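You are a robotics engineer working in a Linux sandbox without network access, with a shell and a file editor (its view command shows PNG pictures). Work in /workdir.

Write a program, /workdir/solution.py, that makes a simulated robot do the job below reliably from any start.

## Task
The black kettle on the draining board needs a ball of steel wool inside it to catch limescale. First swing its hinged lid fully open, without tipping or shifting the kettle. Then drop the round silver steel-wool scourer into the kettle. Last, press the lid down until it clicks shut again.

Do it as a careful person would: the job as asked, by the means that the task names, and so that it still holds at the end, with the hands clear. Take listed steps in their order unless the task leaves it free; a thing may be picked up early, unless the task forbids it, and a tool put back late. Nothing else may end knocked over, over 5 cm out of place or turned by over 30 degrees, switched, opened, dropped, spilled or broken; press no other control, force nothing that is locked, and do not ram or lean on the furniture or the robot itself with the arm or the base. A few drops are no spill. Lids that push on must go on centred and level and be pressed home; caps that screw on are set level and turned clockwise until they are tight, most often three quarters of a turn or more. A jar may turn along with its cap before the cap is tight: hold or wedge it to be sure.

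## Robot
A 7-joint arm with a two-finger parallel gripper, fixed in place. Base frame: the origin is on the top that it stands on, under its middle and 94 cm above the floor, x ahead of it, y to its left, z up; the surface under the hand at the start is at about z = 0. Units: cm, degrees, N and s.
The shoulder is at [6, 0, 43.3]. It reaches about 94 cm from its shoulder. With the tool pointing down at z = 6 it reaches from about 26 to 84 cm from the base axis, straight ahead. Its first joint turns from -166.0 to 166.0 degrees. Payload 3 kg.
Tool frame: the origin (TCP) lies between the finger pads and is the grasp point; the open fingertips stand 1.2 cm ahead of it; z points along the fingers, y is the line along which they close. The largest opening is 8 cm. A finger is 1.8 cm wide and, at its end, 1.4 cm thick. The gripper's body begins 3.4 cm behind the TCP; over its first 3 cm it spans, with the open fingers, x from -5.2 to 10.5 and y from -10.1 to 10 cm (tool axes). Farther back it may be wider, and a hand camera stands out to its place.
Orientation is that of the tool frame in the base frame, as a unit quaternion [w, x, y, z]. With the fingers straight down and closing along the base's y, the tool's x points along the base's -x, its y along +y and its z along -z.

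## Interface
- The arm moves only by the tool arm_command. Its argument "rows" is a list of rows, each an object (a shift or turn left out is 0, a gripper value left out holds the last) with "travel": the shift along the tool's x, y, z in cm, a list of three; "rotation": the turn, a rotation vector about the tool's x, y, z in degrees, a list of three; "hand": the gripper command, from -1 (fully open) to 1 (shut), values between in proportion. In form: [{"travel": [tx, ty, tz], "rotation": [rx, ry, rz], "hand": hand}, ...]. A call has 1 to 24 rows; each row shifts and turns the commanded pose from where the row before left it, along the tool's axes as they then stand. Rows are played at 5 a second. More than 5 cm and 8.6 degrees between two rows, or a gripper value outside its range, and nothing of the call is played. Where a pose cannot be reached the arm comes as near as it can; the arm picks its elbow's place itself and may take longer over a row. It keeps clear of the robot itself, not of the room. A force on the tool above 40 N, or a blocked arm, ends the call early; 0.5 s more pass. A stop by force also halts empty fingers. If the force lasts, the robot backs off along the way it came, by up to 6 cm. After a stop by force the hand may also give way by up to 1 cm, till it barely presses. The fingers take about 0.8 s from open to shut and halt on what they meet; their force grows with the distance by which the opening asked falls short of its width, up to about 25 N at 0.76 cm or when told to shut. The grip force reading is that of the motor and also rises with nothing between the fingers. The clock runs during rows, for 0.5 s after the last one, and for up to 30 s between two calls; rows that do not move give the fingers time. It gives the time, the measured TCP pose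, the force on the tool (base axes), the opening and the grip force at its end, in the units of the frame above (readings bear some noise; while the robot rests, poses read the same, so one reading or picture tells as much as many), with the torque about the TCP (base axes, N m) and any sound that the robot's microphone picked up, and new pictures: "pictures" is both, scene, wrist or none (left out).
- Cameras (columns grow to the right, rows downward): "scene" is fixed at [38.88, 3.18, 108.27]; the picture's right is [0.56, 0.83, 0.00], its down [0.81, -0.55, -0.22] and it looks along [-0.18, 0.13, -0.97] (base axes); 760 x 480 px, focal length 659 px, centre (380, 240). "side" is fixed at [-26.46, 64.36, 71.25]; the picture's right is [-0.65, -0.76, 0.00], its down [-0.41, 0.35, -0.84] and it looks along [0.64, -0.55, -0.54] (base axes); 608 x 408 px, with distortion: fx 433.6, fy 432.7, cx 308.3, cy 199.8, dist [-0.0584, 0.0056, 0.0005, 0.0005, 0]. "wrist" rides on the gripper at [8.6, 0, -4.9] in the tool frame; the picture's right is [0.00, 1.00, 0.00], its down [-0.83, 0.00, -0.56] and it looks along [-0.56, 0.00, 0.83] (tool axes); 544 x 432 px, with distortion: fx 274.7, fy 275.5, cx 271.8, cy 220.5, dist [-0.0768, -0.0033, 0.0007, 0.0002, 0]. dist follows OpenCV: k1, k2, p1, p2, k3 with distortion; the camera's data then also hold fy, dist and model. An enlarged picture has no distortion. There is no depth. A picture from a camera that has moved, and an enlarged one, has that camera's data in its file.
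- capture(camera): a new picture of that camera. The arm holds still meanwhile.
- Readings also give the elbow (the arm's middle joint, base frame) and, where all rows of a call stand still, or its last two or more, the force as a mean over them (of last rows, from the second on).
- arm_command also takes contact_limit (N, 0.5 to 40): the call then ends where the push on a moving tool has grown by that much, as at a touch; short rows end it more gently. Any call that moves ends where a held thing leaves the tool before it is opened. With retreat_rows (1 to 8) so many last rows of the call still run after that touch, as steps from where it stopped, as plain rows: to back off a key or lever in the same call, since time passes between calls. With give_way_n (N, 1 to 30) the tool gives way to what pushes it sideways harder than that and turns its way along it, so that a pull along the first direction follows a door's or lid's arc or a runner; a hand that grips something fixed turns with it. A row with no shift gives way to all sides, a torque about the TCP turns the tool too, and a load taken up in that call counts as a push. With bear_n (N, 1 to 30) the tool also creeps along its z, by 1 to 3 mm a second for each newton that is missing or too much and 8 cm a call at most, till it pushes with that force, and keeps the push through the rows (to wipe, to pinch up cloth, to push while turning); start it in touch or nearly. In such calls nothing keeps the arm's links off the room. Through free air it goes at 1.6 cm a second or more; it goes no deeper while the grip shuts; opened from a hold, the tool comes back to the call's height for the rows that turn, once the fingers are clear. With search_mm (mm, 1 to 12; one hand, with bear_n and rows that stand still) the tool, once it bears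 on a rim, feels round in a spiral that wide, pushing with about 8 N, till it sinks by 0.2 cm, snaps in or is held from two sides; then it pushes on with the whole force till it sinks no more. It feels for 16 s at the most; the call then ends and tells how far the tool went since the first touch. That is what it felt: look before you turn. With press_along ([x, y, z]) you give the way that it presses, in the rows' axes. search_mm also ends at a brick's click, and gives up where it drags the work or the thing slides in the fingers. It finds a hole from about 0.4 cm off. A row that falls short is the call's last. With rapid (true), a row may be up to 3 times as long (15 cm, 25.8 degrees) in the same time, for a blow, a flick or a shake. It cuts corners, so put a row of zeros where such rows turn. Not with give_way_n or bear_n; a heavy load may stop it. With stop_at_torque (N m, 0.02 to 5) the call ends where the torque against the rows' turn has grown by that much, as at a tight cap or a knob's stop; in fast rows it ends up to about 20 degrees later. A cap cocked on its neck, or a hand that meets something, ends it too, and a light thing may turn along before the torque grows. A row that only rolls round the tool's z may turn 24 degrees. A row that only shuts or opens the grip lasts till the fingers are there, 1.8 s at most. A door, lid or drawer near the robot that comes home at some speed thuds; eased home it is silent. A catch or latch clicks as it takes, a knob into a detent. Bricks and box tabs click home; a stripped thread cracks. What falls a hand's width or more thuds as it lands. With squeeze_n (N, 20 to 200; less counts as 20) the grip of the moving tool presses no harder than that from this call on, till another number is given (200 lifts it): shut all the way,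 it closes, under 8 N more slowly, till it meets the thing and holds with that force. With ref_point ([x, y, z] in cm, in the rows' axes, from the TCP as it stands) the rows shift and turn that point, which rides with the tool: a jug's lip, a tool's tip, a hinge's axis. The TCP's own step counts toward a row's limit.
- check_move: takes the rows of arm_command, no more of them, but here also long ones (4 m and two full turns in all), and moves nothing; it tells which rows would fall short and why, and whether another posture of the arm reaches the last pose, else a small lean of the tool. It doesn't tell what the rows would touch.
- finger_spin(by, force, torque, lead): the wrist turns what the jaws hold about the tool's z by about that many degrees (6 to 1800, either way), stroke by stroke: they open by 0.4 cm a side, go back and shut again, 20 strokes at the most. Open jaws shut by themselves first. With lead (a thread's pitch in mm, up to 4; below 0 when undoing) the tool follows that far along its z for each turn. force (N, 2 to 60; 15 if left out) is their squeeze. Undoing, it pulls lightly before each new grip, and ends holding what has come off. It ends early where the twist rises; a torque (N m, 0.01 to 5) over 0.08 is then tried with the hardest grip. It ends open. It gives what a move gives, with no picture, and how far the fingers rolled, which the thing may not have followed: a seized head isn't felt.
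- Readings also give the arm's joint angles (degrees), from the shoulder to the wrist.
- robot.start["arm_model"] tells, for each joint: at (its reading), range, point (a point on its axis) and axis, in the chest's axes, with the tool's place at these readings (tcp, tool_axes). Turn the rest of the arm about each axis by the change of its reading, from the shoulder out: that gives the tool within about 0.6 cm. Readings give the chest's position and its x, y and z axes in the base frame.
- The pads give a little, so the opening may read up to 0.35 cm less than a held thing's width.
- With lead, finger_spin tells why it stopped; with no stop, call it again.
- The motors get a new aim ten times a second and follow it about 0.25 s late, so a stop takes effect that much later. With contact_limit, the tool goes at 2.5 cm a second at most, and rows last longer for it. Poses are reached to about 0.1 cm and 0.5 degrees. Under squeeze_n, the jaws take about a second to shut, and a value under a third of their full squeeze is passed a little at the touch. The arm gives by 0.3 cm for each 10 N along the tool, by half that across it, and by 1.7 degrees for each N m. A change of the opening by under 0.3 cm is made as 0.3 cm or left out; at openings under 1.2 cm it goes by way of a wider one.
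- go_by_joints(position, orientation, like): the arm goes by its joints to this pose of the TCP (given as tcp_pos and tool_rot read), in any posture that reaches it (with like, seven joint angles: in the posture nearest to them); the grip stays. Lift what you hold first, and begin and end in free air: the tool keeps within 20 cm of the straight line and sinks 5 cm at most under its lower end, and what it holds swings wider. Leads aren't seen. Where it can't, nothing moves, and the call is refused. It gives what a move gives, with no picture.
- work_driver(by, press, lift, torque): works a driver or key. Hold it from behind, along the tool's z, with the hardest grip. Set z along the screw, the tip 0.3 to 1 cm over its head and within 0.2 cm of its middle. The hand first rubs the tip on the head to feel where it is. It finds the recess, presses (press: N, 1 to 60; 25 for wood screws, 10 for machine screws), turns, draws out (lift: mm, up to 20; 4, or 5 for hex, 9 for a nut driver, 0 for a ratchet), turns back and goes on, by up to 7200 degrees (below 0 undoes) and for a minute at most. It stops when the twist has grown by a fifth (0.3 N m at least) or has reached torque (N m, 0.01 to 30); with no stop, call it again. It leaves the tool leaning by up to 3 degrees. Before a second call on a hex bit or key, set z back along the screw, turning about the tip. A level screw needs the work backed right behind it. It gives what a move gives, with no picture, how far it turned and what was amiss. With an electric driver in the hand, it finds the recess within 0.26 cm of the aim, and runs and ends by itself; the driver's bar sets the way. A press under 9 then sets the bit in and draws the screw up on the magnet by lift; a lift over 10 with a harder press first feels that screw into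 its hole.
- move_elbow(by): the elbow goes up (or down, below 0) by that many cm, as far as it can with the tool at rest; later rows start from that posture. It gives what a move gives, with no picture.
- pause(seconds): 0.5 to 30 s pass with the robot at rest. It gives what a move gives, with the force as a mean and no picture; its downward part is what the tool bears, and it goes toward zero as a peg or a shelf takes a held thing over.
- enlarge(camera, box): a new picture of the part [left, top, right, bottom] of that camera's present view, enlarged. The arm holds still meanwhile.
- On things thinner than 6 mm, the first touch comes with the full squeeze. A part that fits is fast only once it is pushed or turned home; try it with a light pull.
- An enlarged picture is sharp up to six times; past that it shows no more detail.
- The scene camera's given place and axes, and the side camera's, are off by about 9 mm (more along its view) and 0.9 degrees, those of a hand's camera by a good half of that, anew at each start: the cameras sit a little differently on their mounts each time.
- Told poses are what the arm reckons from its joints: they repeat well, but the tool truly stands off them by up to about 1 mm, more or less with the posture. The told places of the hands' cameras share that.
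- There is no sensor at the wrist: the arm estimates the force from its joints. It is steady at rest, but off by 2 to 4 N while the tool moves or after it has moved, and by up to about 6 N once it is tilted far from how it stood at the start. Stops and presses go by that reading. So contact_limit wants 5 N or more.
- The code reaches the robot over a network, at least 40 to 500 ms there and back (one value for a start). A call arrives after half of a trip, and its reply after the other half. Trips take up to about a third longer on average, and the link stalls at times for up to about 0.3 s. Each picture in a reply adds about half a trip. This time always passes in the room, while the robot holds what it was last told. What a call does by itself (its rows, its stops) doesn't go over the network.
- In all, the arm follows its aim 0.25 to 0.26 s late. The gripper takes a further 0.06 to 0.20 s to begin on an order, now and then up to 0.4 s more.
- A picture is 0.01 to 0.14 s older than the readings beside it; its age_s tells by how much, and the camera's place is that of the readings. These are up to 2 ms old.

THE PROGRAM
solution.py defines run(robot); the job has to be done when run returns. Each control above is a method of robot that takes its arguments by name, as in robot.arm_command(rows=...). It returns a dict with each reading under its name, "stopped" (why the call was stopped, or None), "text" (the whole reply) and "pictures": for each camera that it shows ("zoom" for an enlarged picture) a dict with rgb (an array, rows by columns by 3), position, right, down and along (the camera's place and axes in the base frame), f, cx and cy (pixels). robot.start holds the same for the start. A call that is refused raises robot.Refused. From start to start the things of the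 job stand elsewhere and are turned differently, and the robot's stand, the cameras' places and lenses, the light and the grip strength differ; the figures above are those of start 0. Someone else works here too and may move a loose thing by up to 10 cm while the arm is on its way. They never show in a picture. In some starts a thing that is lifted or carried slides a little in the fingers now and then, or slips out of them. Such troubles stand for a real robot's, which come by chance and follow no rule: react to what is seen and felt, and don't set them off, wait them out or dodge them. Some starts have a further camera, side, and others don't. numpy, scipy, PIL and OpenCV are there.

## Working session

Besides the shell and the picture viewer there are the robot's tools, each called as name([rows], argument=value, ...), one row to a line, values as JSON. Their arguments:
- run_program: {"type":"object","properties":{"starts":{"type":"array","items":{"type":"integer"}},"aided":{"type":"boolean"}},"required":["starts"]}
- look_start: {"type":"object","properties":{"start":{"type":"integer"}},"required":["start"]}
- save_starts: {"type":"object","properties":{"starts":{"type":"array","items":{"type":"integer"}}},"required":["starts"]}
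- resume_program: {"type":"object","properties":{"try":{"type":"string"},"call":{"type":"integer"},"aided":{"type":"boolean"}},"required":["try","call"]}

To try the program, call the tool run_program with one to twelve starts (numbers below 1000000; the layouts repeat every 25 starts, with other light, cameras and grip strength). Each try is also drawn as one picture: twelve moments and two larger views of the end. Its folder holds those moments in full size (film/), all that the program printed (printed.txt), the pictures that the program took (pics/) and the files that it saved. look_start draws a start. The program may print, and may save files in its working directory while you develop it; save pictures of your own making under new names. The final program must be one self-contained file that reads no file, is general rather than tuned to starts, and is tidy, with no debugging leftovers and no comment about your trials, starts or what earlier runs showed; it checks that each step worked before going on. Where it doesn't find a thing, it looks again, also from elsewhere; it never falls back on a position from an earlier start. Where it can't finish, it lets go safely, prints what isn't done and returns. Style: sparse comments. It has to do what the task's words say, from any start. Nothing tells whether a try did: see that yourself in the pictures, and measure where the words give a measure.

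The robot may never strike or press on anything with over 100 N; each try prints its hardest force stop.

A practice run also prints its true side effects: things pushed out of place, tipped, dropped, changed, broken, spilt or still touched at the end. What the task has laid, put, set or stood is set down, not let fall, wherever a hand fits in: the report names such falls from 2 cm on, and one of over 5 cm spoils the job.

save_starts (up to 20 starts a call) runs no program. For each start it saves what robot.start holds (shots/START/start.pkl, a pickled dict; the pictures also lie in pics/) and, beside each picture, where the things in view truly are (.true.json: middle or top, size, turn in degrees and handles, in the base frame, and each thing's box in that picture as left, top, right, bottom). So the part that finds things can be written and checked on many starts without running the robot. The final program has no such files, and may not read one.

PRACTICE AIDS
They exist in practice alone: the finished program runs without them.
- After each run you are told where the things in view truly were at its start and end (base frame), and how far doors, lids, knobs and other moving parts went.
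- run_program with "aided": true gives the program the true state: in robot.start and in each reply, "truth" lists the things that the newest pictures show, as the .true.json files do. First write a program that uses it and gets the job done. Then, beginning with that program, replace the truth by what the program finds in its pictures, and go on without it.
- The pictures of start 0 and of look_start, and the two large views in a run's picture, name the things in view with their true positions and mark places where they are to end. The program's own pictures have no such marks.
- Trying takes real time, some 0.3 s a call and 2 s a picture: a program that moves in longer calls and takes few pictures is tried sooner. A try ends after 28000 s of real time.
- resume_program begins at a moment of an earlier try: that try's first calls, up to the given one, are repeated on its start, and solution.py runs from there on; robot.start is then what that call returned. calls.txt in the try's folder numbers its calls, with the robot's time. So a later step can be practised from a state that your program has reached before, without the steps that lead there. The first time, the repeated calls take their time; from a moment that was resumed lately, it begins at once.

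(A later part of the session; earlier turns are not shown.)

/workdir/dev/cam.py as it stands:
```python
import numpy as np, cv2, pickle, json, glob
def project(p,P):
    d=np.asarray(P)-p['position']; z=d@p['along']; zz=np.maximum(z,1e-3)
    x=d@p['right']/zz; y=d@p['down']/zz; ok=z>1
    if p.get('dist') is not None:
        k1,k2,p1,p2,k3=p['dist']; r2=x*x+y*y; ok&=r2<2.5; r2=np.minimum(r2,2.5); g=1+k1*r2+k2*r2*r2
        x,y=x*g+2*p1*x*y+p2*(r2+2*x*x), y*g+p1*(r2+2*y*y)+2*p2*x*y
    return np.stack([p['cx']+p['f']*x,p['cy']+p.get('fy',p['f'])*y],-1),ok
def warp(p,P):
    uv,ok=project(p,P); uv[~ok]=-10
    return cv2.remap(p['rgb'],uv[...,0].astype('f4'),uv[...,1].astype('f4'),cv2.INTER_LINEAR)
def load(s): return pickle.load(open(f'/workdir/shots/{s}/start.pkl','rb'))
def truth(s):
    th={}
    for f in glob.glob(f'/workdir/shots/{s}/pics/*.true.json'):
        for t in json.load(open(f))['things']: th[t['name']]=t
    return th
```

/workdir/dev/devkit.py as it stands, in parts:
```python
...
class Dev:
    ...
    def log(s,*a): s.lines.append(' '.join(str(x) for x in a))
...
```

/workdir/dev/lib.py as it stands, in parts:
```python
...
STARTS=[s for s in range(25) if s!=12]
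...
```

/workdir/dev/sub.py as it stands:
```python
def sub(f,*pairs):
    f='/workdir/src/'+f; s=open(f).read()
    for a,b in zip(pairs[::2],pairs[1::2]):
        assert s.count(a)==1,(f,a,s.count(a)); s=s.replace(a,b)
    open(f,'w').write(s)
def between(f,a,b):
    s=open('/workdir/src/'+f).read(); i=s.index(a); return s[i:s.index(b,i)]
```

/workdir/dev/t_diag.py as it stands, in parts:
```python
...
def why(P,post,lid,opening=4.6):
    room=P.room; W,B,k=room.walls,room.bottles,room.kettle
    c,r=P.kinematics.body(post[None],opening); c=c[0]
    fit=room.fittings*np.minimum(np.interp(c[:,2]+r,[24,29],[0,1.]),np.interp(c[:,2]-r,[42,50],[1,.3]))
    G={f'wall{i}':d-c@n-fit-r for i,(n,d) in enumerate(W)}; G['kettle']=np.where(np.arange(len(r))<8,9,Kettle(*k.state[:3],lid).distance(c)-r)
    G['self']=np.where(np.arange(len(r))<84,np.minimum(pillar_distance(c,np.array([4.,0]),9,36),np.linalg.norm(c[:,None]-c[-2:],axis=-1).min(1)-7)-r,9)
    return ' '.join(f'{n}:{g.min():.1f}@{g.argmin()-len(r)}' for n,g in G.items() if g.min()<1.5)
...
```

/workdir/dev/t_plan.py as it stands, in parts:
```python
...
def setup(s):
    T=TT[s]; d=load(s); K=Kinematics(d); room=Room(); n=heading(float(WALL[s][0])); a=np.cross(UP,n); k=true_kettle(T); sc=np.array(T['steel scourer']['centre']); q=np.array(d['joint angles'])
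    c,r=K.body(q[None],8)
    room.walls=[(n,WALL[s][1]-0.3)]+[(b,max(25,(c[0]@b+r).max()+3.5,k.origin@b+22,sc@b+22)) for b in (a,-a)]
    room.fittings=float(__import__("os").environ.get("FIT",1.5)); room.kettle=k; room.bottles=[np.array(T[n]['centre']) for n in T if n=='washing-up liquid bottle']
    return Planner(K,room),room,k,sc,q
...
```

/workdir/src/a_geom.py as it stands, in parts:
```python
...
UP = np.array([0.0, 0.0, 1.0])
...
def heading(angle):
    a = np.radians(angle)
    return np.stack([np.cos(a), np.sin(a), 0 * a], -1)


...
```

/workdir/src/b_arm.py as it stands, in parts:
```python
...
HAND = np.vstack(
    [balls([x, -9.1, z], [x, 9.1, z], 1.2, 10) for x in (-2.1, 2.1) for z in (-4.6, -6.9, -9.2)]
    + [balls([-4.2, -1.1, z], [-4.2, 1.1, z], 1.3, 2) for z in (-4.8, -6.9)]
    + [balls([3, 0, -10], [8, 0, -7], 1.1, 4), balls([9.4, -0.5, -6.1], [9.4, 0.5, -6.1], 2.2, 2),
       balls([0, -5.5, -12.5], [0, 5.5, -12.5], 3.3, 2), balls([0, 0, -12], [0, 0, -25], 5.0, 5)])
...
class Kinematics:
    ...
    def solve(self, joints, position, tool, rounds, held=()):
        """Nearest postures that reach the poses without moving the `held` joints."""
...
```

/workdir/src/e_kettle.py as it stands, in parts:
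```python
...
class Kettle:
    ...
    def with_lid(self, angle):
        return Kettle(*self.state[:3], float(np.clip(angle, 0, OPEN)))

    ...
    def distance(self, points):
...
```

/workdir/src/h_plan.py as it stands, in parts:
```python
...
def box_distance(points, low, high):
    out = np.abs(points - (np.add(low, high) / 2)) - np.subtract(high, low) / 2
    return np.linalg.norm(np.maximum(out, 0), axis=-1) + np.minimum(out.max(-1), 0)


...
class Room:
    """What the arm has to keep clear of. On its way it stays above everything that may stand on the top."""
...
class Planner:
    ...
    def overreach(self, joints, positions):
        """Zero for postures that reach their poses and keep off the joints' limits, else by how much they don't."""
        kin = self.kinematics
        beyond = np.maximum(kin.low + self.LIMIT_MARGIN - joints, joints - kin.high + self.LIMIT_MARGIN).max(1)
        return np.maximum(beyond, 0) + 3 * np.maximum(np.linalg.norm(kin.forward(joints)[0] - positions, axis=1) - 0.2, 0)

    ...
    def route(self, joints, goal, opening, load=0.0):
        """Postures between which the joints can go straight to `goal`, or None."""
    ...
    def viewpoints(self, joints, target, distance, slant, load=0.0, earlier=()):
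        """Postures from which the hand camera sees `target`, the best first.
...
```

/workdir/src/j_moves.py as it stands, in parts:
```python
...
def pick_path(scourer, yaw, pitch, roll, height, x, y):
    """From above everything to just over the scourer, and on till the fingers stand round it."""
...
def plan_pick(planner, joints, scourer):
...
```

```bash
cd /workdir/runs; for s in 122 109; do echo "--- $s"; cut -c1-170 012_start$s/log.txt | sed 's/np.float64//g; s/array//g'; done; for s in 113 119 105 121; do echo "--- $s"; grep -E "plan|knob|arc|STOP|FAIL|ROUTE|REFUSED|inside|cpu|kettle fit" 012_start$s/log.txt | cut -c1-150; done
```

```text
--- 122
walls [(0.0, (46.7), 4), (90.0, (28.1), 1), (180.0, (20.0), 0), (-90.0, (44.0), 94)]
limits [(0, 25.0), (90, 27.4), (180, 25.0), (-90, 44.0)]
search kettle [([  5.8, -34. ,   0. ]), ([ 70.8, -26.5,   0. ])]
limits [(0, 25.0), (90, 27.4), (180, 25.0), (-90, 44.0)]
kettle fit [  7.69 -34.24  89.8    0.  ] [ 0.04  0.23  0.15  0.27  0.05 -0.13] [0.72 0.79 0.9  0.78] err [ 0.01 -0.01] -0.2 lid -0.0 #6
limits [(0, 25.0), (90, 27.4), (180, 25.0), (-90, 44.0)]
walls [(0.0, (43.7), 38), (90.0, (37.5), 1), (180.0, (20.0), 0), (-90.0, (44.9), 247)]
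limits [(0, 30.7), (180, 24.0), (-90, 44.9)]
== opening the lid 22.2
plan plan_swing [180.1  -1.5  91.1   0.7   0.9] [-118.  -25.   35.  163.   23.   39.  -14.] 1.8 1.5
in place [0.06 0.03 0.1  0.  ] [0.75] err [ 0.04 -0.05] -0.1 lid -0.0 #7
in place [ 0.   -0.02  0.33  0.  ] [0.78] err [ 0.02 -0.02] 0.2 lid -0.0 #8
knob 2.26 [-2.2 -4.8  0.6] [-119.   -8.   35.  165.   12.   20.   -6.]
  arc 2.28 [-0.2 -6.9  4.8] [ 0.02 -0.09  0.15] [-111.  -34.   30.  171.   22.   50.  -13.]
in place [-0.05  0.01  0.05  0.16] [0.87] err [-0.07  0.03] 0.3 lid 82.0 #9
inside [ 0.6 -0.2  6.5] -0.44 0.007 [53.6, 4.4, 1.8] #9
== dropping the scourer in 54.6
search scourer [([51.8,  3.8,  0. ]), ([ 51.8, -12. ,   0. ])]
search scourer [([ 51.8, -12. ,   0. ])]
search scourer [([68.2,  5.2,  0. ])]
search scourer []
search scourer [([ 66. , -25.5,   0. ]), ([-58.5,  22.5,   0. ])]
search scourer [([-58.5,  22.5,   0. ])]
search scourer [([51. ,  5.2,  0. ]), ([ 48.8, -12. ,   0. ]), ([68.2,  4.5,  0. ])]
search scourer [([ 48.8, -12. ,   0. ]), ([68.2,  4.5,  0. ])]
search scourer [([68.2,  4.5,  0. ]), ([ 66.8, -25.5,   0. ])]
search scourer [([ 66.8, -25.5,   0. ])]
cpu 18 clock 79.5 pictures 19
--- 109
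walls [(44.5, (30.6), 2), (134.5, (20.0), 0), (-135.5, (24.7), 17), (-45.5, (45.7), 43)]
limits [(44, 25.6), (134, 25.0), (-136, 30.0), (-45, 45.7)]
search kettle [([  4.5, -30.2,   0. ]), ([28.2, 28.5,  0. ]), ([50.7, 12.2,  0. ])]
limits [(44, 25.6), (134, 25.0), (-136, 30.0), (-45, 45.7)]
kettle fit [  3.15 -30.93 241.64   0.  ] [ 0.37 -0.43 -0.31 -0.54 -0.49 -0.18] [0.8  0.86 0.78 0.83] err [-0.07  0.  ] -0.4 lid -0.0 #6
limits [(44, 25.6), (134, 25.0), (-136, 31.4), (-45, 45.7)]
walls [(44.8, (20.5), 31), (134.8, (20.0), 0), (-135.2, (31.5), 6), (-45.2, (45.0), 469)]
limits [(45, 24.6), (-135, 42.5), (-45, 45.0)]
== opening the lid 21.0
plan plan_swing [  0.1   6.3 -69.    0.5   0.2] [-95. -28.  -0. 167.   3.  47.  20.] 2.7 1.5
in place [-0.02 -0.04 -0.07  0.  ] [0.81] err [-0.02 -0.  ] -0.4 lid -0.0 #7
in place [0.01 0.01 0.14 0.  ] [0.75] err [-0.03  0.02] -0.3 lid -0.0 #8
knob 2.28 [ 0.5 -1.2 -0.2] [-93. -14.  -2. 170.   4.  29.  20.]
  arc 2.28 [2.2 0.8 5.7] [-0.01  0.07  0.14] [-94.  -8.  -7. 150.   4.  49.  15.]
in place [-0.03 -0.05 -0.55  0.21] [0.93] err [-0.02  0.04] 0.2 lid 82.0 #9
inside [-0.4 -0.4  6.5] -0.43 0.01 [27.8, -29.1, 1.8] #9
== dropping the scourer in 48.8
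search scourer [([ 27.7, -29.2,   0. ]), ([31.5,  0. ,  0. ]), ([78., 60.,  0.])]
scourer [ 28.15 -29.36   1.8 ] 0.55 0.131 [27.8, -29.1, 1.8] #10
scourer [ 28.01 -29.29   1.8 ] 0.6 0.166 [27.8, -29.1, 1.8] #11
limits [(45, 24.6), (-135, 42.5), (-45, 45.0)]
scourer [ 28.12 -29.35   1.8 ] 0.55 0.129 [27.8, -29.1, 1.8] #11
bottles [(([31.1, -1.3,  0. ]), 1.38)] [31.7, 0.3, 10.2] #11
cpu 16 clock 71.6 pictures 12
--- 113
search kettle [array([35.8, 22.2,  0. ])]
kettle fit [ 35.11  21.71 223.69   0.  ] [ 0.01 -0.14  0.2   0.49 -0.07  0.32] [0.84 0.79 0.85 0.84] err [ 0.05 -0.  ] -0.3 lid -0.0 #6
plan plan_swing [174.6 -18.   86.5   0.9   0. ] [ 34. -22.   5. 171.   8.  13.  -7.] 1.5 0.2
knob 2.26 [ 1.4 -1.5 -0.4] [ 46.  -3.  -7. 171.   9.  -6.  -8.]
  arc 2.29 [ 3.3  3.  -1.6] [0.04 0.08 0.12] [ 38. -28.  -6. 171.   2.  42. -12.]
inside [0.5 0.3 6.5] -0.44 0.01 [2.6, 29.5, 1.8] #9
search scourer [array([ 3., 30.,  0.]), array([16.5, 57. ,  0. ]), array([-3. , 77.2,  0. ])]
plan plan_pick [-91.  -16.   -0.8  30.9  -0.1  -1.7] [ 108.  -25.  -13.  161.   -4.   59. -169.] 3.1 1.5
plan plan_drop [154.9   1.2  24.2  28.4] [ 15. -29.  31. 156. -13.  48.  33.] 3.3 1.5
inside [ 1.8 -1.2  6.5] 0.6 0.135 [32.7, 21.4, 5.9] #16
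plan plan_swing [174.3 -16.6  84.7   0.9   1. ] [  5. -45.  29. 166.  28.  63. -33.] 1.5 0.2
knob 2.26 [ 0.3  0.1 -0.7] [  6. -33.  34. 171.  32.  46. -34.]
  arc 2.26 [2.2 0.1 1.6] [-0.03 -0.02  0.05] [  8.  -6.  40. 168.  45.   2. -35.]
plan plan_press [ -0.2 -12.5  -0.7] [ 26. -25.  14. 166.  -3.  29.  43.] 3.5 1.5
  STOP/HEARD None click [35.73, 22.8, 24.06] [-1.3, -1.1, 8.8] 0.0
cpu 27 clock 186.3 pictures 20
--- 119
search kettle [array([29.5, 18.5,  0. ]), array([-66.8, -84. ,   0. ])]
kettle fit [ 28.83  18.15 292.88   0.  ] [ 0.46  0.1  -0.03  0.01 -0.46 -0.25] [0.71 0.84 0.87 0.85] err [-0.07  0.05] -0.1 lid -0.0 #8
plan plan_swing [172.4  24.5  82.7   0.6   1. ] [ 19. -26.  36. 163.  -6.  54. -51.] 1.4 0.2
knob 2.27 [0.1 2.  0.7] [ 12. -12.  39. 166. -18.  40. -39.]
  arc 2.27 [-0.3  3.8 -1.4] [0.08 0.02 0.13] [ 19. -28.   6. 171.   4.  46. -90.]
inside [ 0.3 -0.1  6.5] -0.4 0.012 [8.2, 34.9, 1.8] #11
search scourer [array([ 8.2, 35.2,  0. ]), array([15.8, 66.7,  0. ]), array([-15.,  54.,   0.])]
plan plan_pick [45.8 10.4  1.  30.5  1.5 -1.6] [ 72. -19.   9. 158.  11.  51.  27.] 4.3 1.5
plan plan_drop [ 25.3 -29.8   4.1  23.7] [ 22. -42.  36. 163.  -7.  63.  92.] 3.4 1.5
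  STOP/HEARD None thud [28.49, 18.63, 23.73] [0.0, 1.2, 1.9] 8.0
inside [0.1 0.2 6.5] 0.6 0.152 [29.1, 17.9, 5.9] #18
plan plan_swing [172.6  13.7  83.4   0.7   0.4] [  8. -40.  17. 165.  11.  62. -97.] 1.4 0.2
knob 2.27 [-1.8  0.4 -1.5] [  8. -30.  19. 171.  12.  45. -97.]
  arc 2.27 [-2.5 -1.5 -0.2] [-0.05 -0.02 -0.11] [  5. -20.  46. 171.   6.  31. -63.]
plan plan_press [55.2  5.6 -0.7] [ 29. -34.  13. 167.   8.  52. -21.] 4.5 1.5
  STOP/HEARD None click [28.39, 19.43, 23.94] [-6.3, 5.6, 10.0] 0.0
cpu 26 clock 154.4 pictures 22
--- 105
search kettle [array([40.8, -1.5,  0. ]), array([43.2, -9. ,  0. ]), array([64.5, 69.8,  0. ])]
kettle fit [ 40.69  -2.8  189.63   0.  ] [-0.12 -0.06  1.53 -0.3   0.05 -0.03] [0.84 0.82 0.79 0.79] err [ 0.06 -0.08] -0.4 lid -0.0 #6
plan plan_swing [178.9  -3.   80.4   0.6   0.2] [-78. -79.  76. 157.  76.  84. -64.] 2.3 1.5
knob 2.28 [0.5 0.1 0.7] [-80. -71.  90. 158.  86.  72. -67.]
  arc 2.28 [3.  0.1 4.4] [0.06 0.14 0.12] [-66. -76.  72. 171.  73.  80. -67.]
inside [ 0.7 -0.3  6.5] -0.42 0.011 [15.7, 28.3, 1.8] #9
search scourer [array([51. , 27.8,  0. ]), array([15.8, 28.5,  0. ]), array([60.8, 54. ,  0. ])]
search scourer [array([15.8, 28.5,  0. ])]
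plan plan_pick [-138.6  -19.2   -4.8   31.     0.9    2.6] [  77.  -13.   -9.  150.    3.   62. -155.] 2.6 1.5
plan plan_drop [-11.9 -20.6  20.6  24.1] [ -33.  -21.   38.  146.  -11.   69. -174.] 3.1 1.5
inside [1.4 1.9 6.5] 0.6 0.138 [39.6, -5.0, 5.9] #17
plan plan_swing [180.   -8.3  81.5   0.9   0.6] [-66. -80.  58. 166.  57.  87. -64.] 2.4 1.5
knob 2.28 [1.2 0.5 1.2] [-64. -73.  72. 171.  70.  76. -65.]
  arc 2.28 [-1.4  0.8  0.4] [-0.04 -0.03 -0.01] [-77. -67.  89. 161.  89.  66. -69.]
plan plan_press [-16.2  -0.2   0.1] [ -9. -23.   5. 161.   3.  42.  10.] 4.5 1.5
  STOP/HEARD None click [42.19, -2.54, 23.85] [0.0, 1.3, 12.6] 0.0
cpu 20 clock 171.2 pictures 21
--- 121
search kettle [array([  8.3, -31.5,   0. ]), array([-75.5,  -2.7,   0. ])]
kettle fit [  7.92 -30.53 170.74   0.  ] [ 0.03  0.34  0.06  0.25  0.08 -0.43] [0.84 0.85 0.63 0.67] err [-0.04 -0.06] -0.3 lid -0.0 #6
plan plan_swing [ 1.741e+02 -1.000e+01  5.640e+01  1.000e-01  8.000e-01] [-119.  -37.   36.  170.   43.   47. -105.] 2.3 1.5
  TRAVEL FAILED clock: 27.8
plan plan_swing [169.1  -9.6  49.9   0.4   0.8] [-121.  -39.   39.  171.   46.   48. -101.] 2.4 1.5
knob 2.28 [ 0.6  1.4 -0.3] [-120.  -17.   44.  171.   52.   26. -105.]
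  arc 2.32 [ 4.6 -0.2  6. ] [0.06 0.01 0.08] [-132.  -18.   18.  162.   39.   61. -129.]
inside [2.8 2.5 6.5] -0.33 0.006 [28.0, 9.0, 1.8] #9
search scourer [array([27.8,  9. ,  0. ]), array([ 36.8, -15.7,   0. ])]
plan plan_pick [39.8 14.6 -0.9 30.5  2.6 -0.1] [ 21. -29.   2. 166.  -3.  58. -16.] 4.3 1.5
search scourer [array([21. ,  6.8,  0. ]), array([ 36.8, -15.7,   0. ]), array([79.5, -5.2,  0. ])]
plan plan_pick [-179.2  -23.5   -9.8   33.8    2.7    7.2] [ 104.  -76.  -68.  156.  -43.   99. -100.] 2.0 1.5
plan plan_drop [142.8 -26.8   8.   25.2] [-102.  -43.   34.  164.   -7.   56.  -28.] 3.4 1.5
  STOP/HEARD None thud [8.71, -30.56, 25.22] [-0.6, 0.0, 0.5] 7.98
inside [2.5 1.2 6.5] 0.38 0.173 [4.9, -31.4, 5.9] #24
plan plan_swing [ 1.681e+02 -1.190e+01  5.250e+01  8.000e-01  1.000e-01] [-137.  -29.   20.  157.   34.   75. -123.] 2.5 1.5
knob 2.32 [-1.   1.5  0.7] [-128.  -18.   15.  162.   35.   60. -125.]
  arc 2.32 [-0.5  0.4  0.2] [ 0.02 -0.04  0.04] [-115.  -18.   36.  171.   54.   27. -108.]
plan plan_press [-60.4   2.1  -1.2] [-84. -32.  -0. 168.   0.  47. -24.] 4.6 1.5
  STOP/HEARD None click [9.46, -30.87, 23.87] [4.5, 1.5, 7.1] 0.0
cpu 25 clock 194.8 pictures 28
```

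```bash
cd /workdir/runs; grep -A12 "TRAVEL FAILED" 012_start121/log.txt | cut -c1-250 | head -24; grep -E "^scourer|search sc|bottles" 012_start121/log.txt 012_start105/log.txt -h| cut -c1-150; cd ../dev; cat t_diag.py | head -40
```

```text
  TRAVEL FAILED clock: 27.8
tcp_pos: [8.09, -30.43, 29.94]
tool_rot: [0.087, 0.132, 0.987, -0.01]
contact_force: [1.9, 0.7, -1.0]
wrist_torque: [0.01, 0.11, -0.2]
gripper_width: 4.6
grip_force: 0.0
joint angles: [-124.6, -39.9, 41.6, 169.7, 47.7, 50.7, -108.5]
elbow: [19.31, 9.69, 71.49]
chest position: [0.01, 0.01, 43.3]
chest axes: [[1.0, -0.0001, 0.0], [0.0001, 1.0, 0.0], [0.0, 0.0, 1.0]] [  8.08205109 -30.44081431  29.89896989] [-119.  -37.   36.  170.   43.   47. -105.]
plan plan_swing [169.1  -9.6  49.9   0.4   0.8] [-121.  -39.   39.  171.   46.   48. -101.] 2.4 1.5
in place [-0.01  0.03 -0.42  0.  ] [0.84] err [-0.02 -0.14] -0.7 lid -0.0 #7
search scourer [array([27.8,  9. ,  0. ]), array([ 36.8, -15.7,   0. ])]
scourer [28.03  9.1   1.8 ] 0.6 0.126 [28.0, 9.0, 1.8] #10
scourer [28.02  9.1   1.8 ] 0.6 0.122 [28.0, 9.0, 1.8] #11
scourer [28.01  9.09  1.8 ] 0.6 0.123 [28.0, 9.0, 1.8] #11
bottles [(array([ 35. , -17.9,   0. ]), 2.39)] [36.3, -16.3, 10.2] #11
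scourer [27.98  9.    1.8 ] 0.6 0.161 [28.0, 9.0, 1.8] #12
scourer [27.96  8.96  1.8 ] 0.6 0.179 [28.0, 9.0, 1.8] #13
scourer [24.79  8.43  1.8 ] -0.16 0.006 [21.2, 6.5, 1.8] #14
search scourer [array([21. ,  6.8,  0. ]), array([ 36.8, -15.7,   0. ]), array([79.5, -5.2,  0. ])]
scourer [21.23  6.53  1.8 ] 0.6 0.134 [21.2, 6.5, 1.8] #18
scourer [21.16  6.56  1.8 ] 0.6 0.135 [21.2, 6.5, 1.8] #19
scourer [21.18  6.56  1.8 ] 0.6 0.132 [21.2, 6.5, 1.8] #19
bottles [(array([ 36.2, -14.4,   0. ]), 1.21)] [36.3, -16.3, 10.2] #19
scourer [21.17  6.58  1.8 ] 0.52 0.116 [21.2, 6.5, 1.8] #20
scourer [21.16  6.57  1.8 ] 0.52 0.131 [21.2, 6.5, 1.8] #21
scourer [21.67  6.57  1.8 ] 0.39 0.142 [21.2, 6.5, 1.8] #22
search scourer [array([51. , 27.8,  0. ]), array([15.8, 28.5,  0. ]), array([60.8, 54. ,  0. ])]
scourer [54.77 30.29  1.8 ] 0.11 0.036 [15.7, 28.3, 1.8] #10
search scourer [array([15.8, 28.5,  0. ])]
scourer [15.51 28.43  1.8 ] 0.6 0.108 [15.7, 28.3, 1.8] #11
scourer [15.5  28.21  1.8 ] 0.6 0.116 [15.7, 28.3, 1.8] #12
scourer [15.5  28.29  1.8 ] 0.6 0.105 [15.7, 28.3, 1.8] #12
bottles [] [51.0, 27.9, 10.2] #12
scourer [15.58 28.28  1.8 ] 0.59 0.113 [15.7, 28.3, 1.8] #13
scourer [15.61 28.22  1.8 ] 0.57 0.138 [15.7, 28.3, 1.8] #14
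scourer [15.99 28.61  1.8 ] 0.5 0.128 [15.7, 28.3, 1.8] #15
from t_plan import *
def why(P,post,lid,opening=4.6):
    room=P.room; W,B,k=room.walls,room.bottles,room.kettle
    c,r=P.kinematics.body(post[None],opening); c=c[0]
    fit=room.fittings*np.minimum(np.interp(c[:,2]+r,[24,29],[0,1.]),np.interp(c[:,2]-r,[42,50],[1,.3]))
    G={f'wall{i}':d-c@n-fit-r for i,(n,d) in enumerate(W)}; G['kettle']=np.where(np.arange(len(r))<8,9,Kettle(*k.state[:3],lid).distance(c)-r)
    G['self']=np.where(np.arange(len(r))<84,np.minimum(pillar_distance(c,np.array([4.,0]),9,36),np.linalg.norm(c[:,None]-c[-2:],axis=-1).min(1)-7)-r,9)
    return ' '.join(f'{n}:{g.min():.1f}@{g.argmin()-len(r)}' for n,g in G.items() if g.min()<1.5)
for s in map(int,sys.argv[1:]):
    P,room,k,sc,q=setup(s); plan_swing(P,q,0,82); print(s,k.state.round(),[(int(bearing(n).round()),round(float(d),1)) for n,d in room.walls])
    for cost,v,post,g in P.leaders[:3]:
        print(' ',round(cost,1),v.round(1),round(g,1)); A=np.linspace(0,82,5)
        for (p,R),lid in zip(swing_path(k,A,*v[:-1]),np.r_[0,A,82]):
            post=P.kinematics.solve(post[None],p[None],R[None],3)[0]; w=why(P,post,lid); o=P.overreach(post[None],p[None])[0]
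            if w or o: print('     ',lid,post.round(),round(o,1),w)
```

View /workdir/runs/012_start121/film.png

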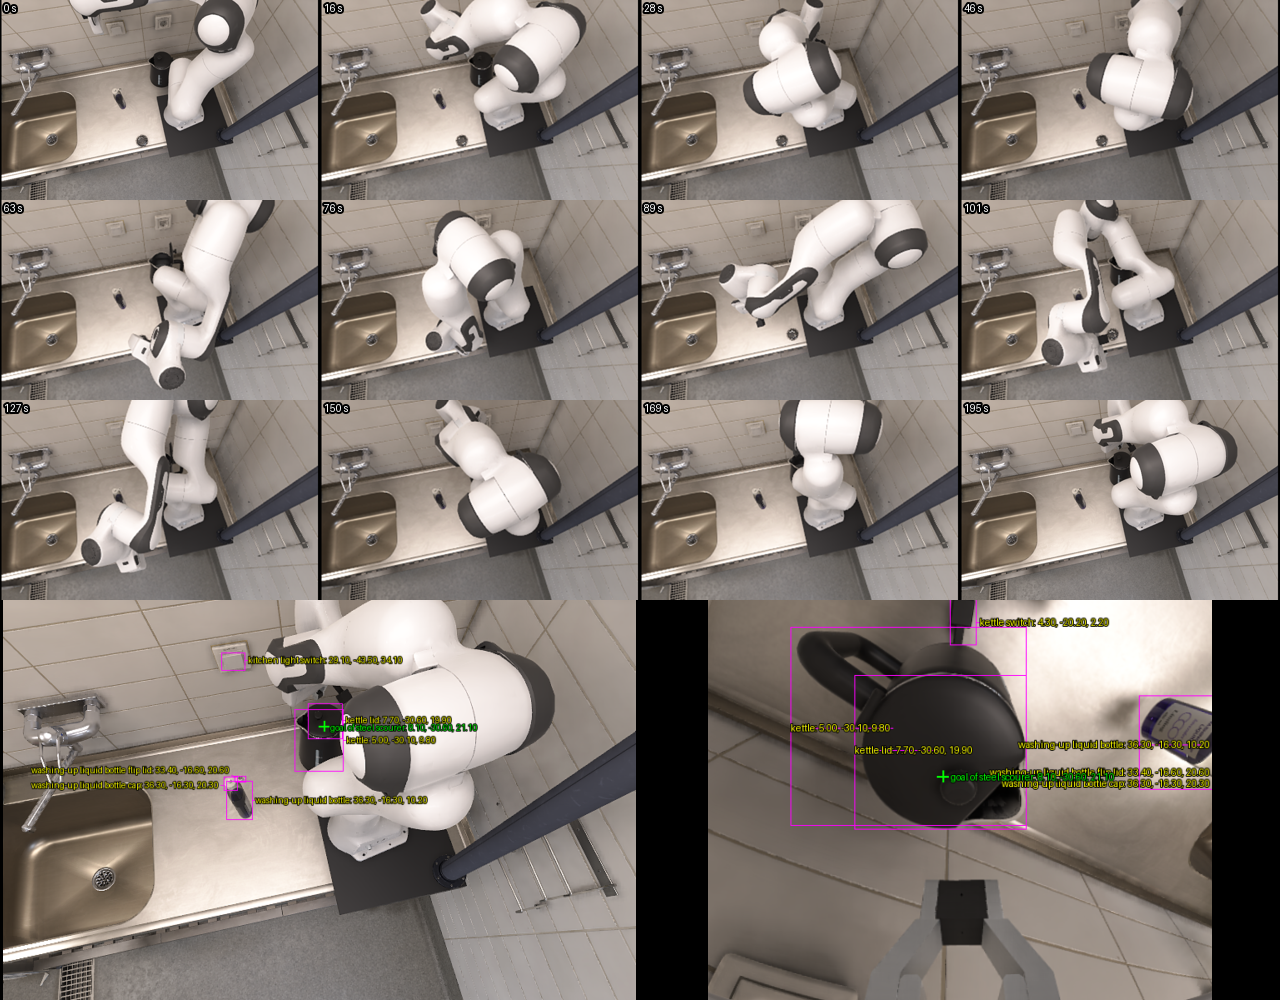

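```bash
cd /workdir/dev
cat > t_pick.py <<'E'
import os; os.environ['OMP_NUM_THREADS']='1'; os.environ['OPENBLAS_NUM_THREADS']='1'
from t_plan import *
from multiprocessing import Pool
def cases(n=6):
    out=[]
    for s in STARTS:
        P,room,k,sc,q=setup(s); rng=np.random.default_rng(s); nrm,d=room.walls[0]; got=[sc]
        while len(got)<n+1:
            p=sc+heading(rng.uniform(0,360))*rng.uniform(6,10)
            if not(4.5<d-p@nrm<55) or k.distance(p[None])[0]<5 or box_distance(p+7*UP,*Room.PLATE)<4.5 or any(np.linalg.norm((p-b)[:2])<8 for b in room.bottles): continue
            got.append(p)
        out+=[(s,p) for p in got]
    return out
def prep(s,p):
    P,room,k,sc,q=setup(s); room.kettle=k.with_lid(82)
    room.walls=room.walls[:1]+[(b,max(d,p@b+23)) for b,d in room.walls[1:]]
    v=P.viewpoints(q,p,30,18); return P,room,(v[0] if v else q),len(v)
def one(c):
    s,p=c; P,room,q,nv=prep(s,p); t=time.time()
    for tier,f in enumerate(Room.FITTINGS):
        room.fittings=f; plans=plan_pick(P,q,p)
        for x,post in plans[:5]:
            if P.route(q,post,8) is not None:
                g=[e[3] for e in P.leaders if np.allclose(e[1][:-1],x)][0]; return s,p,tier,g,x,nv,time.time()-t
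    return s,p,-1,max(e[3] for e in P.leaders),None,nv,time.time()-t
if __name__=='__main__':
    C=cases()
    if sys.argv[1:]: C=[c for c in pickle.load(open('/tmp/hard.pkl','rb'))]
    R=Pool(2).map(one,C,1); hard=[]
    for s,p,tier,g,x,nv,t in R:
        if tier or g<1.6 or not nv or sys.argv[1:]:
            P,room,k,sc,q=setup(s); hard.append((s,p))
            print(s,p[:2].round(1),'wall',round(room.walls[0][1]-p@room.walls[0][0],1),'r',round(np.hypot(p[0]-6,p[1])),'plate',box_distance(p+7*UP,*Room.PLATE).round(),'kettle',k.distance(p[None])[0].round(),'bottle',[round(np.linalg.norm((p-b)[:2])) for b in room.bottles],'| tier',tier,round(g,1),'views',nv,'' if x is None else x.round().astype(int))
    print(len(R),'fails',sum(r[2]<0 for r in R),'time',np.mean([r[-1] for r in R]).round(1))
    if not sys.argv[1:]: pickle.dump(hard,open('/tmp/hard.pkl','wb'))
E
time python3 t_pick.py
```

```text
0 [35.  43.8] wall 51.0 r 53 plate 29.0 kettle 21.0 bottle [9] | tier 0 1.4 views 8 [  9 -25  -2  30   1  -6]
6 [14.5 29.6] wall 13.5 r 31 plate 7.0 kettle 32.0 bottle [14] | tier 1 1.3 views 8 [-137   -3    1   38   -1   -1]
9 [ 27.8 -29.1] wall 4.5 r 36 plate 20.0 kettle 17.0 bottle [30] | tier -1 1.0 views 8 
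9 [ 20.5 -34.6] wall 5.7 r 38 plate 22.0 kettle 10.0 bottle [37] | tier 1 1.4 views 8 [-51 -13  -7  31   2   1]
15 [ 33.4 -21.8] wall 5.7 r 35 plate 20.0 kettle 26.0 bottle [29] | tier 0 1.5 views 8 [-39 -16   8  33   3   3]
19 [ 9.8 26.9] wall 34.9 r 27 plate 5.0 kettle 13.0 bottle [41] | tier 0 1.4 views 8 [-88 -25   1  32   0   3]
20 [26.  60.2] wall 13.7 r 63 plate 39.0 kettle 17.0 bottle [9] | tier 0 1.4 views 8 [ 84 -23  -9  32 -10   2]
168 fails 1 time 2.7
real	3m54.718s
user	7m35.691s
sys	0m6.030s
```

```bash
cd /workdir/dev; cat > t_diag2.py <<'E'
from t_pick import *
from t_diag import why
for p in ([27.8,-29.1,1.8],[28.12,-29.35,1.8]):
  p=np.array(p); P,room,q,nv=prep(9,p); room.fittings=0.2; plan_pick(P,q,p); print(room.walls)
  for cost,v,post,g in P.leaders[:3]:
    print(' ',round(cost,1),v.round(1),round(g,1))
    for pp,R in pick_path(p,*v[:-1]):
        post=P.kinematics.solve(post[None],pp[None],R[None],3)[0]; w=why(P,post,82,8); o=P.overreach(post[None],pp[None])[0]
        print('     ',pp.round(),post.round(),round(o,1),w)
E
sed -i 's/^for s in map(int,sys.argv\[1:\]):/for s in map(int,sys.argv[1:] if __name__=="__main__" else []):/; s/np.arange(len(r))<84/np.arange(len(r))<8+len(HAND)+3/; s/@{g.argmin()-len(r)}/@{g.argmin()}/' t_diag.py; python3 t_diag2.py; python3 -c "
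from lib import *
for i in range(58,len(HAND)): print(i+8,HAND[i].round(1),end='; ')"
```

```text
[(array([ 0.70710678, -0.70710678, -0.        ]), 44.7), (array([ 0.70710678,  0.70710678, -0.        ]), 25), (array([-0.70710678, -0.70710678,  0.        ]), np.float64(61.79331370776811))]
  32.3 [-48.8 -23.3  10.5  30.9  -3.7  -4.7 -71.2] 1.0
      [ 23. -31.  31.] [-16. -42. -58. 169. -82.  34.  47.] 0.0 self:1.0@87
      [ 24. -30.  25.] [  -6.  -25.  -68.  166. -100.   22.   69.] 0.0 self:1.4@87
      [ 25. -29.  19.] [  39.  -12. -107.  159. -125.   15.  103.] 0.0 
      [ 26. -28.  13.] [  48.  -34. -119.  159. -132.   36.  100.] 0.0 
      [ 27. -27.   7.] [  57.  -48. -130.  155. -141.   46.  103.] 0.0 
      [ 28. -29.   3.] [  62.  -57. -137.  147. -146.   48.  102.] 0.0 wall0:1.0@69 kettle:0.3@87
  36.8 [-38.5 -18.9  12.6  33.1   0.3  -1.4 -60.3] 0.8
      [ 27. -28.  33.] [ -8. -47. -53. 168. -72.  44.  39.] 0.0 wall0:1.3@68
      [ 27. -28.  27.] [ -3. -32. -63. 168. -87.  30.  52.] 0.0 self:1.0@87
      [ 27. -28.  20.] [  31.   -6.  -95.  161. -112.   10.   85.] 0.0 
      [ 27. -27.  14.] [  47.  -34. -117.  159. -125.   34.   85.] 0.0 
      [ 27. -27.   8.] [  56.  -48. -129.  154. -137.   43.   88.] 0.0 
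      [ 28. -29.   3.] [  61.  -57. -136.  146. -142.   45.   88.] 0.0 wall0:0.8@68 kettle:0.4@87
  40.1 [-33.3 -17.7  14.   30.2   1.   -0.8 -66.1] 0.7
      [ 28. -28.  30.] [  0. -46. -62. 168. -81.  44.  41.] 0.0 wall0:1.1@68 self:1.3@87
      [ 28. -28.  25.] [  9. -34. -75. 167. -95.  33.  54.] 0.0 wall0:1.5@68 self:1.0@87
      [ 28. -27.  19.] [  33.  -25. -100.  162. -113.   26.   72.] 0.0 
      [ 27. -27.  13.] [  50.  -35. -119.  158. -127.   34.   81.] 0.0 
      [ 27. -27.   8.] [  57.  -47. -130.  154. -137.   42.   84.] 0.0 
      [ 28. -29.   3.] [  62.  -56. -137.  146. -142.   44.   84.] 0.0 wall0:0.7@68 kettle:0.3@87
[(array([ 0.70710678, -0.70710678, -0.        ]), 44.7), (array([ 0.70710678,  0.70710678, -0.        ]), 25), (array([-0.70710678, -0.70710678,  0.        ]), np.float64(61.79331370776811))]
  47.6 [-38.2 -19.5  13.7  31.1   3.2   1.2 -61.9] 0.5
      [ 31. -26.  31.] [  8. -49. -60. 167. -81.  50.  52.] 0.0 wall0:0.8@68
      [ 30. -26.  25.] [ 14. -38. -74. 167. -95.  40.  63.] 0.0 wall0:1.1@68 self:1.0@87
      [ 29. -27.  19.] [  33.  -29.  -96.  163. -111.   33.   78.] 0.0 
      [ 28. -27.  14.] [  52.  -35. -118.  158. -126.   36.   88.] 0.0 
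      [ 28. -27.   8.] [  59.  -47. -130.  154. -137.   43.   91.] 0.0 
      [ 28. -29.   3.] [  63.  -56. -137.  146. -142.   46.   90.] 0.0 wall0:0.5@68 kettle:0.7@87
  48.0 [-51.5 -31.4 -11.6  36.7 -11.4 -11.5  15.7] 0.5
      [ 14. -39.  37.] [-85. -27.   1. 161.  51.  36. -75.] 0.0 
      [ 17. -36.  29.] [-74. -18.   0. 165.  72.  24. -91.] 0.0 
      [ 20. -34.  22.] [ -65.   -4.   -1.  162.  107.   20. -121.] 0.0 
      [ 23. -31.  15.] [ -63.   12.    1.  157.  135.   24. -147.] 0.0 kettle:0.6@58
      [ 26. -28.   7.] [ -61.   27.    2.  152.  152.   32. -163.] 0.0 
      [ 28. -29.   3.] [ -59.   38.    2.  144.  155.   34. -165.] 0.0 wall0:0.9@87
  52.8 [-20.5 -31.8   4.7  35.8 -11.4  -8.   20. ] 0.2
      [ 14. -36.  36.] [ -86.  -33.    4.  167.   50.   36. -100.] 0.0 
      [ 17. -34.  29.] [ -73.  -21.    2.  169.   73.   23. -116.] 0.0 
      [ 20. -32.  21.] [ -63.   -4.   -1.  163.  110.   19. -148.] 0.0 kettle:-0.0@76
      [ 23. -30.  14.] [ -63.   12.    1.  157.  136.   24. -174.] 0.0 kettle:1.4@76
      [ 26. -28.   7.] [ -60.   28.    2.  151.  151.   31. -188.] 0.0 
      [ 28. -29.   2.] [ -58.   38.    2.  143.  155.   33. -190.] 0.0 wall0:0.2@8
66 [ 2.1  7.1 -9.2  1.2]; 67 [ 2.1  9.1 -9.2  1.2]; 68 [-4.2 -1.1 -4.8  1.3]; 69 [-4.2  1.1 -4.8  1.3]; 70 [-4.2 -1.1 -6.9  1.3]; 71 [-4.2  1.1 -6.9  1.3]; 72 [  3.    0.  -10.    1.1]; 73 [ 4.7  0.  -9.   1.1]; 74 [ 6.3  0.  -8.   1.1]; 75 [ 8.   0.  -7.   1.1]; 76 [ 9.4 -0.5 -6.1  2.2]; 77 [ 9.4  0.5 -6.1  2.2]; 78 [  0.   -5.5 -12.5   3.3]; 79 [  0.    5.5 -12.5   3.3]; 80 [  0.   0. -12.   5.]; 81 [  0.    0.  -15.2   5. ]; 82 [  0.    0.  -18.5   5. ]; 83 [  0.    0.  -21.8   5. ]; 84 [  0.   0. -25.   5.]; 
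```

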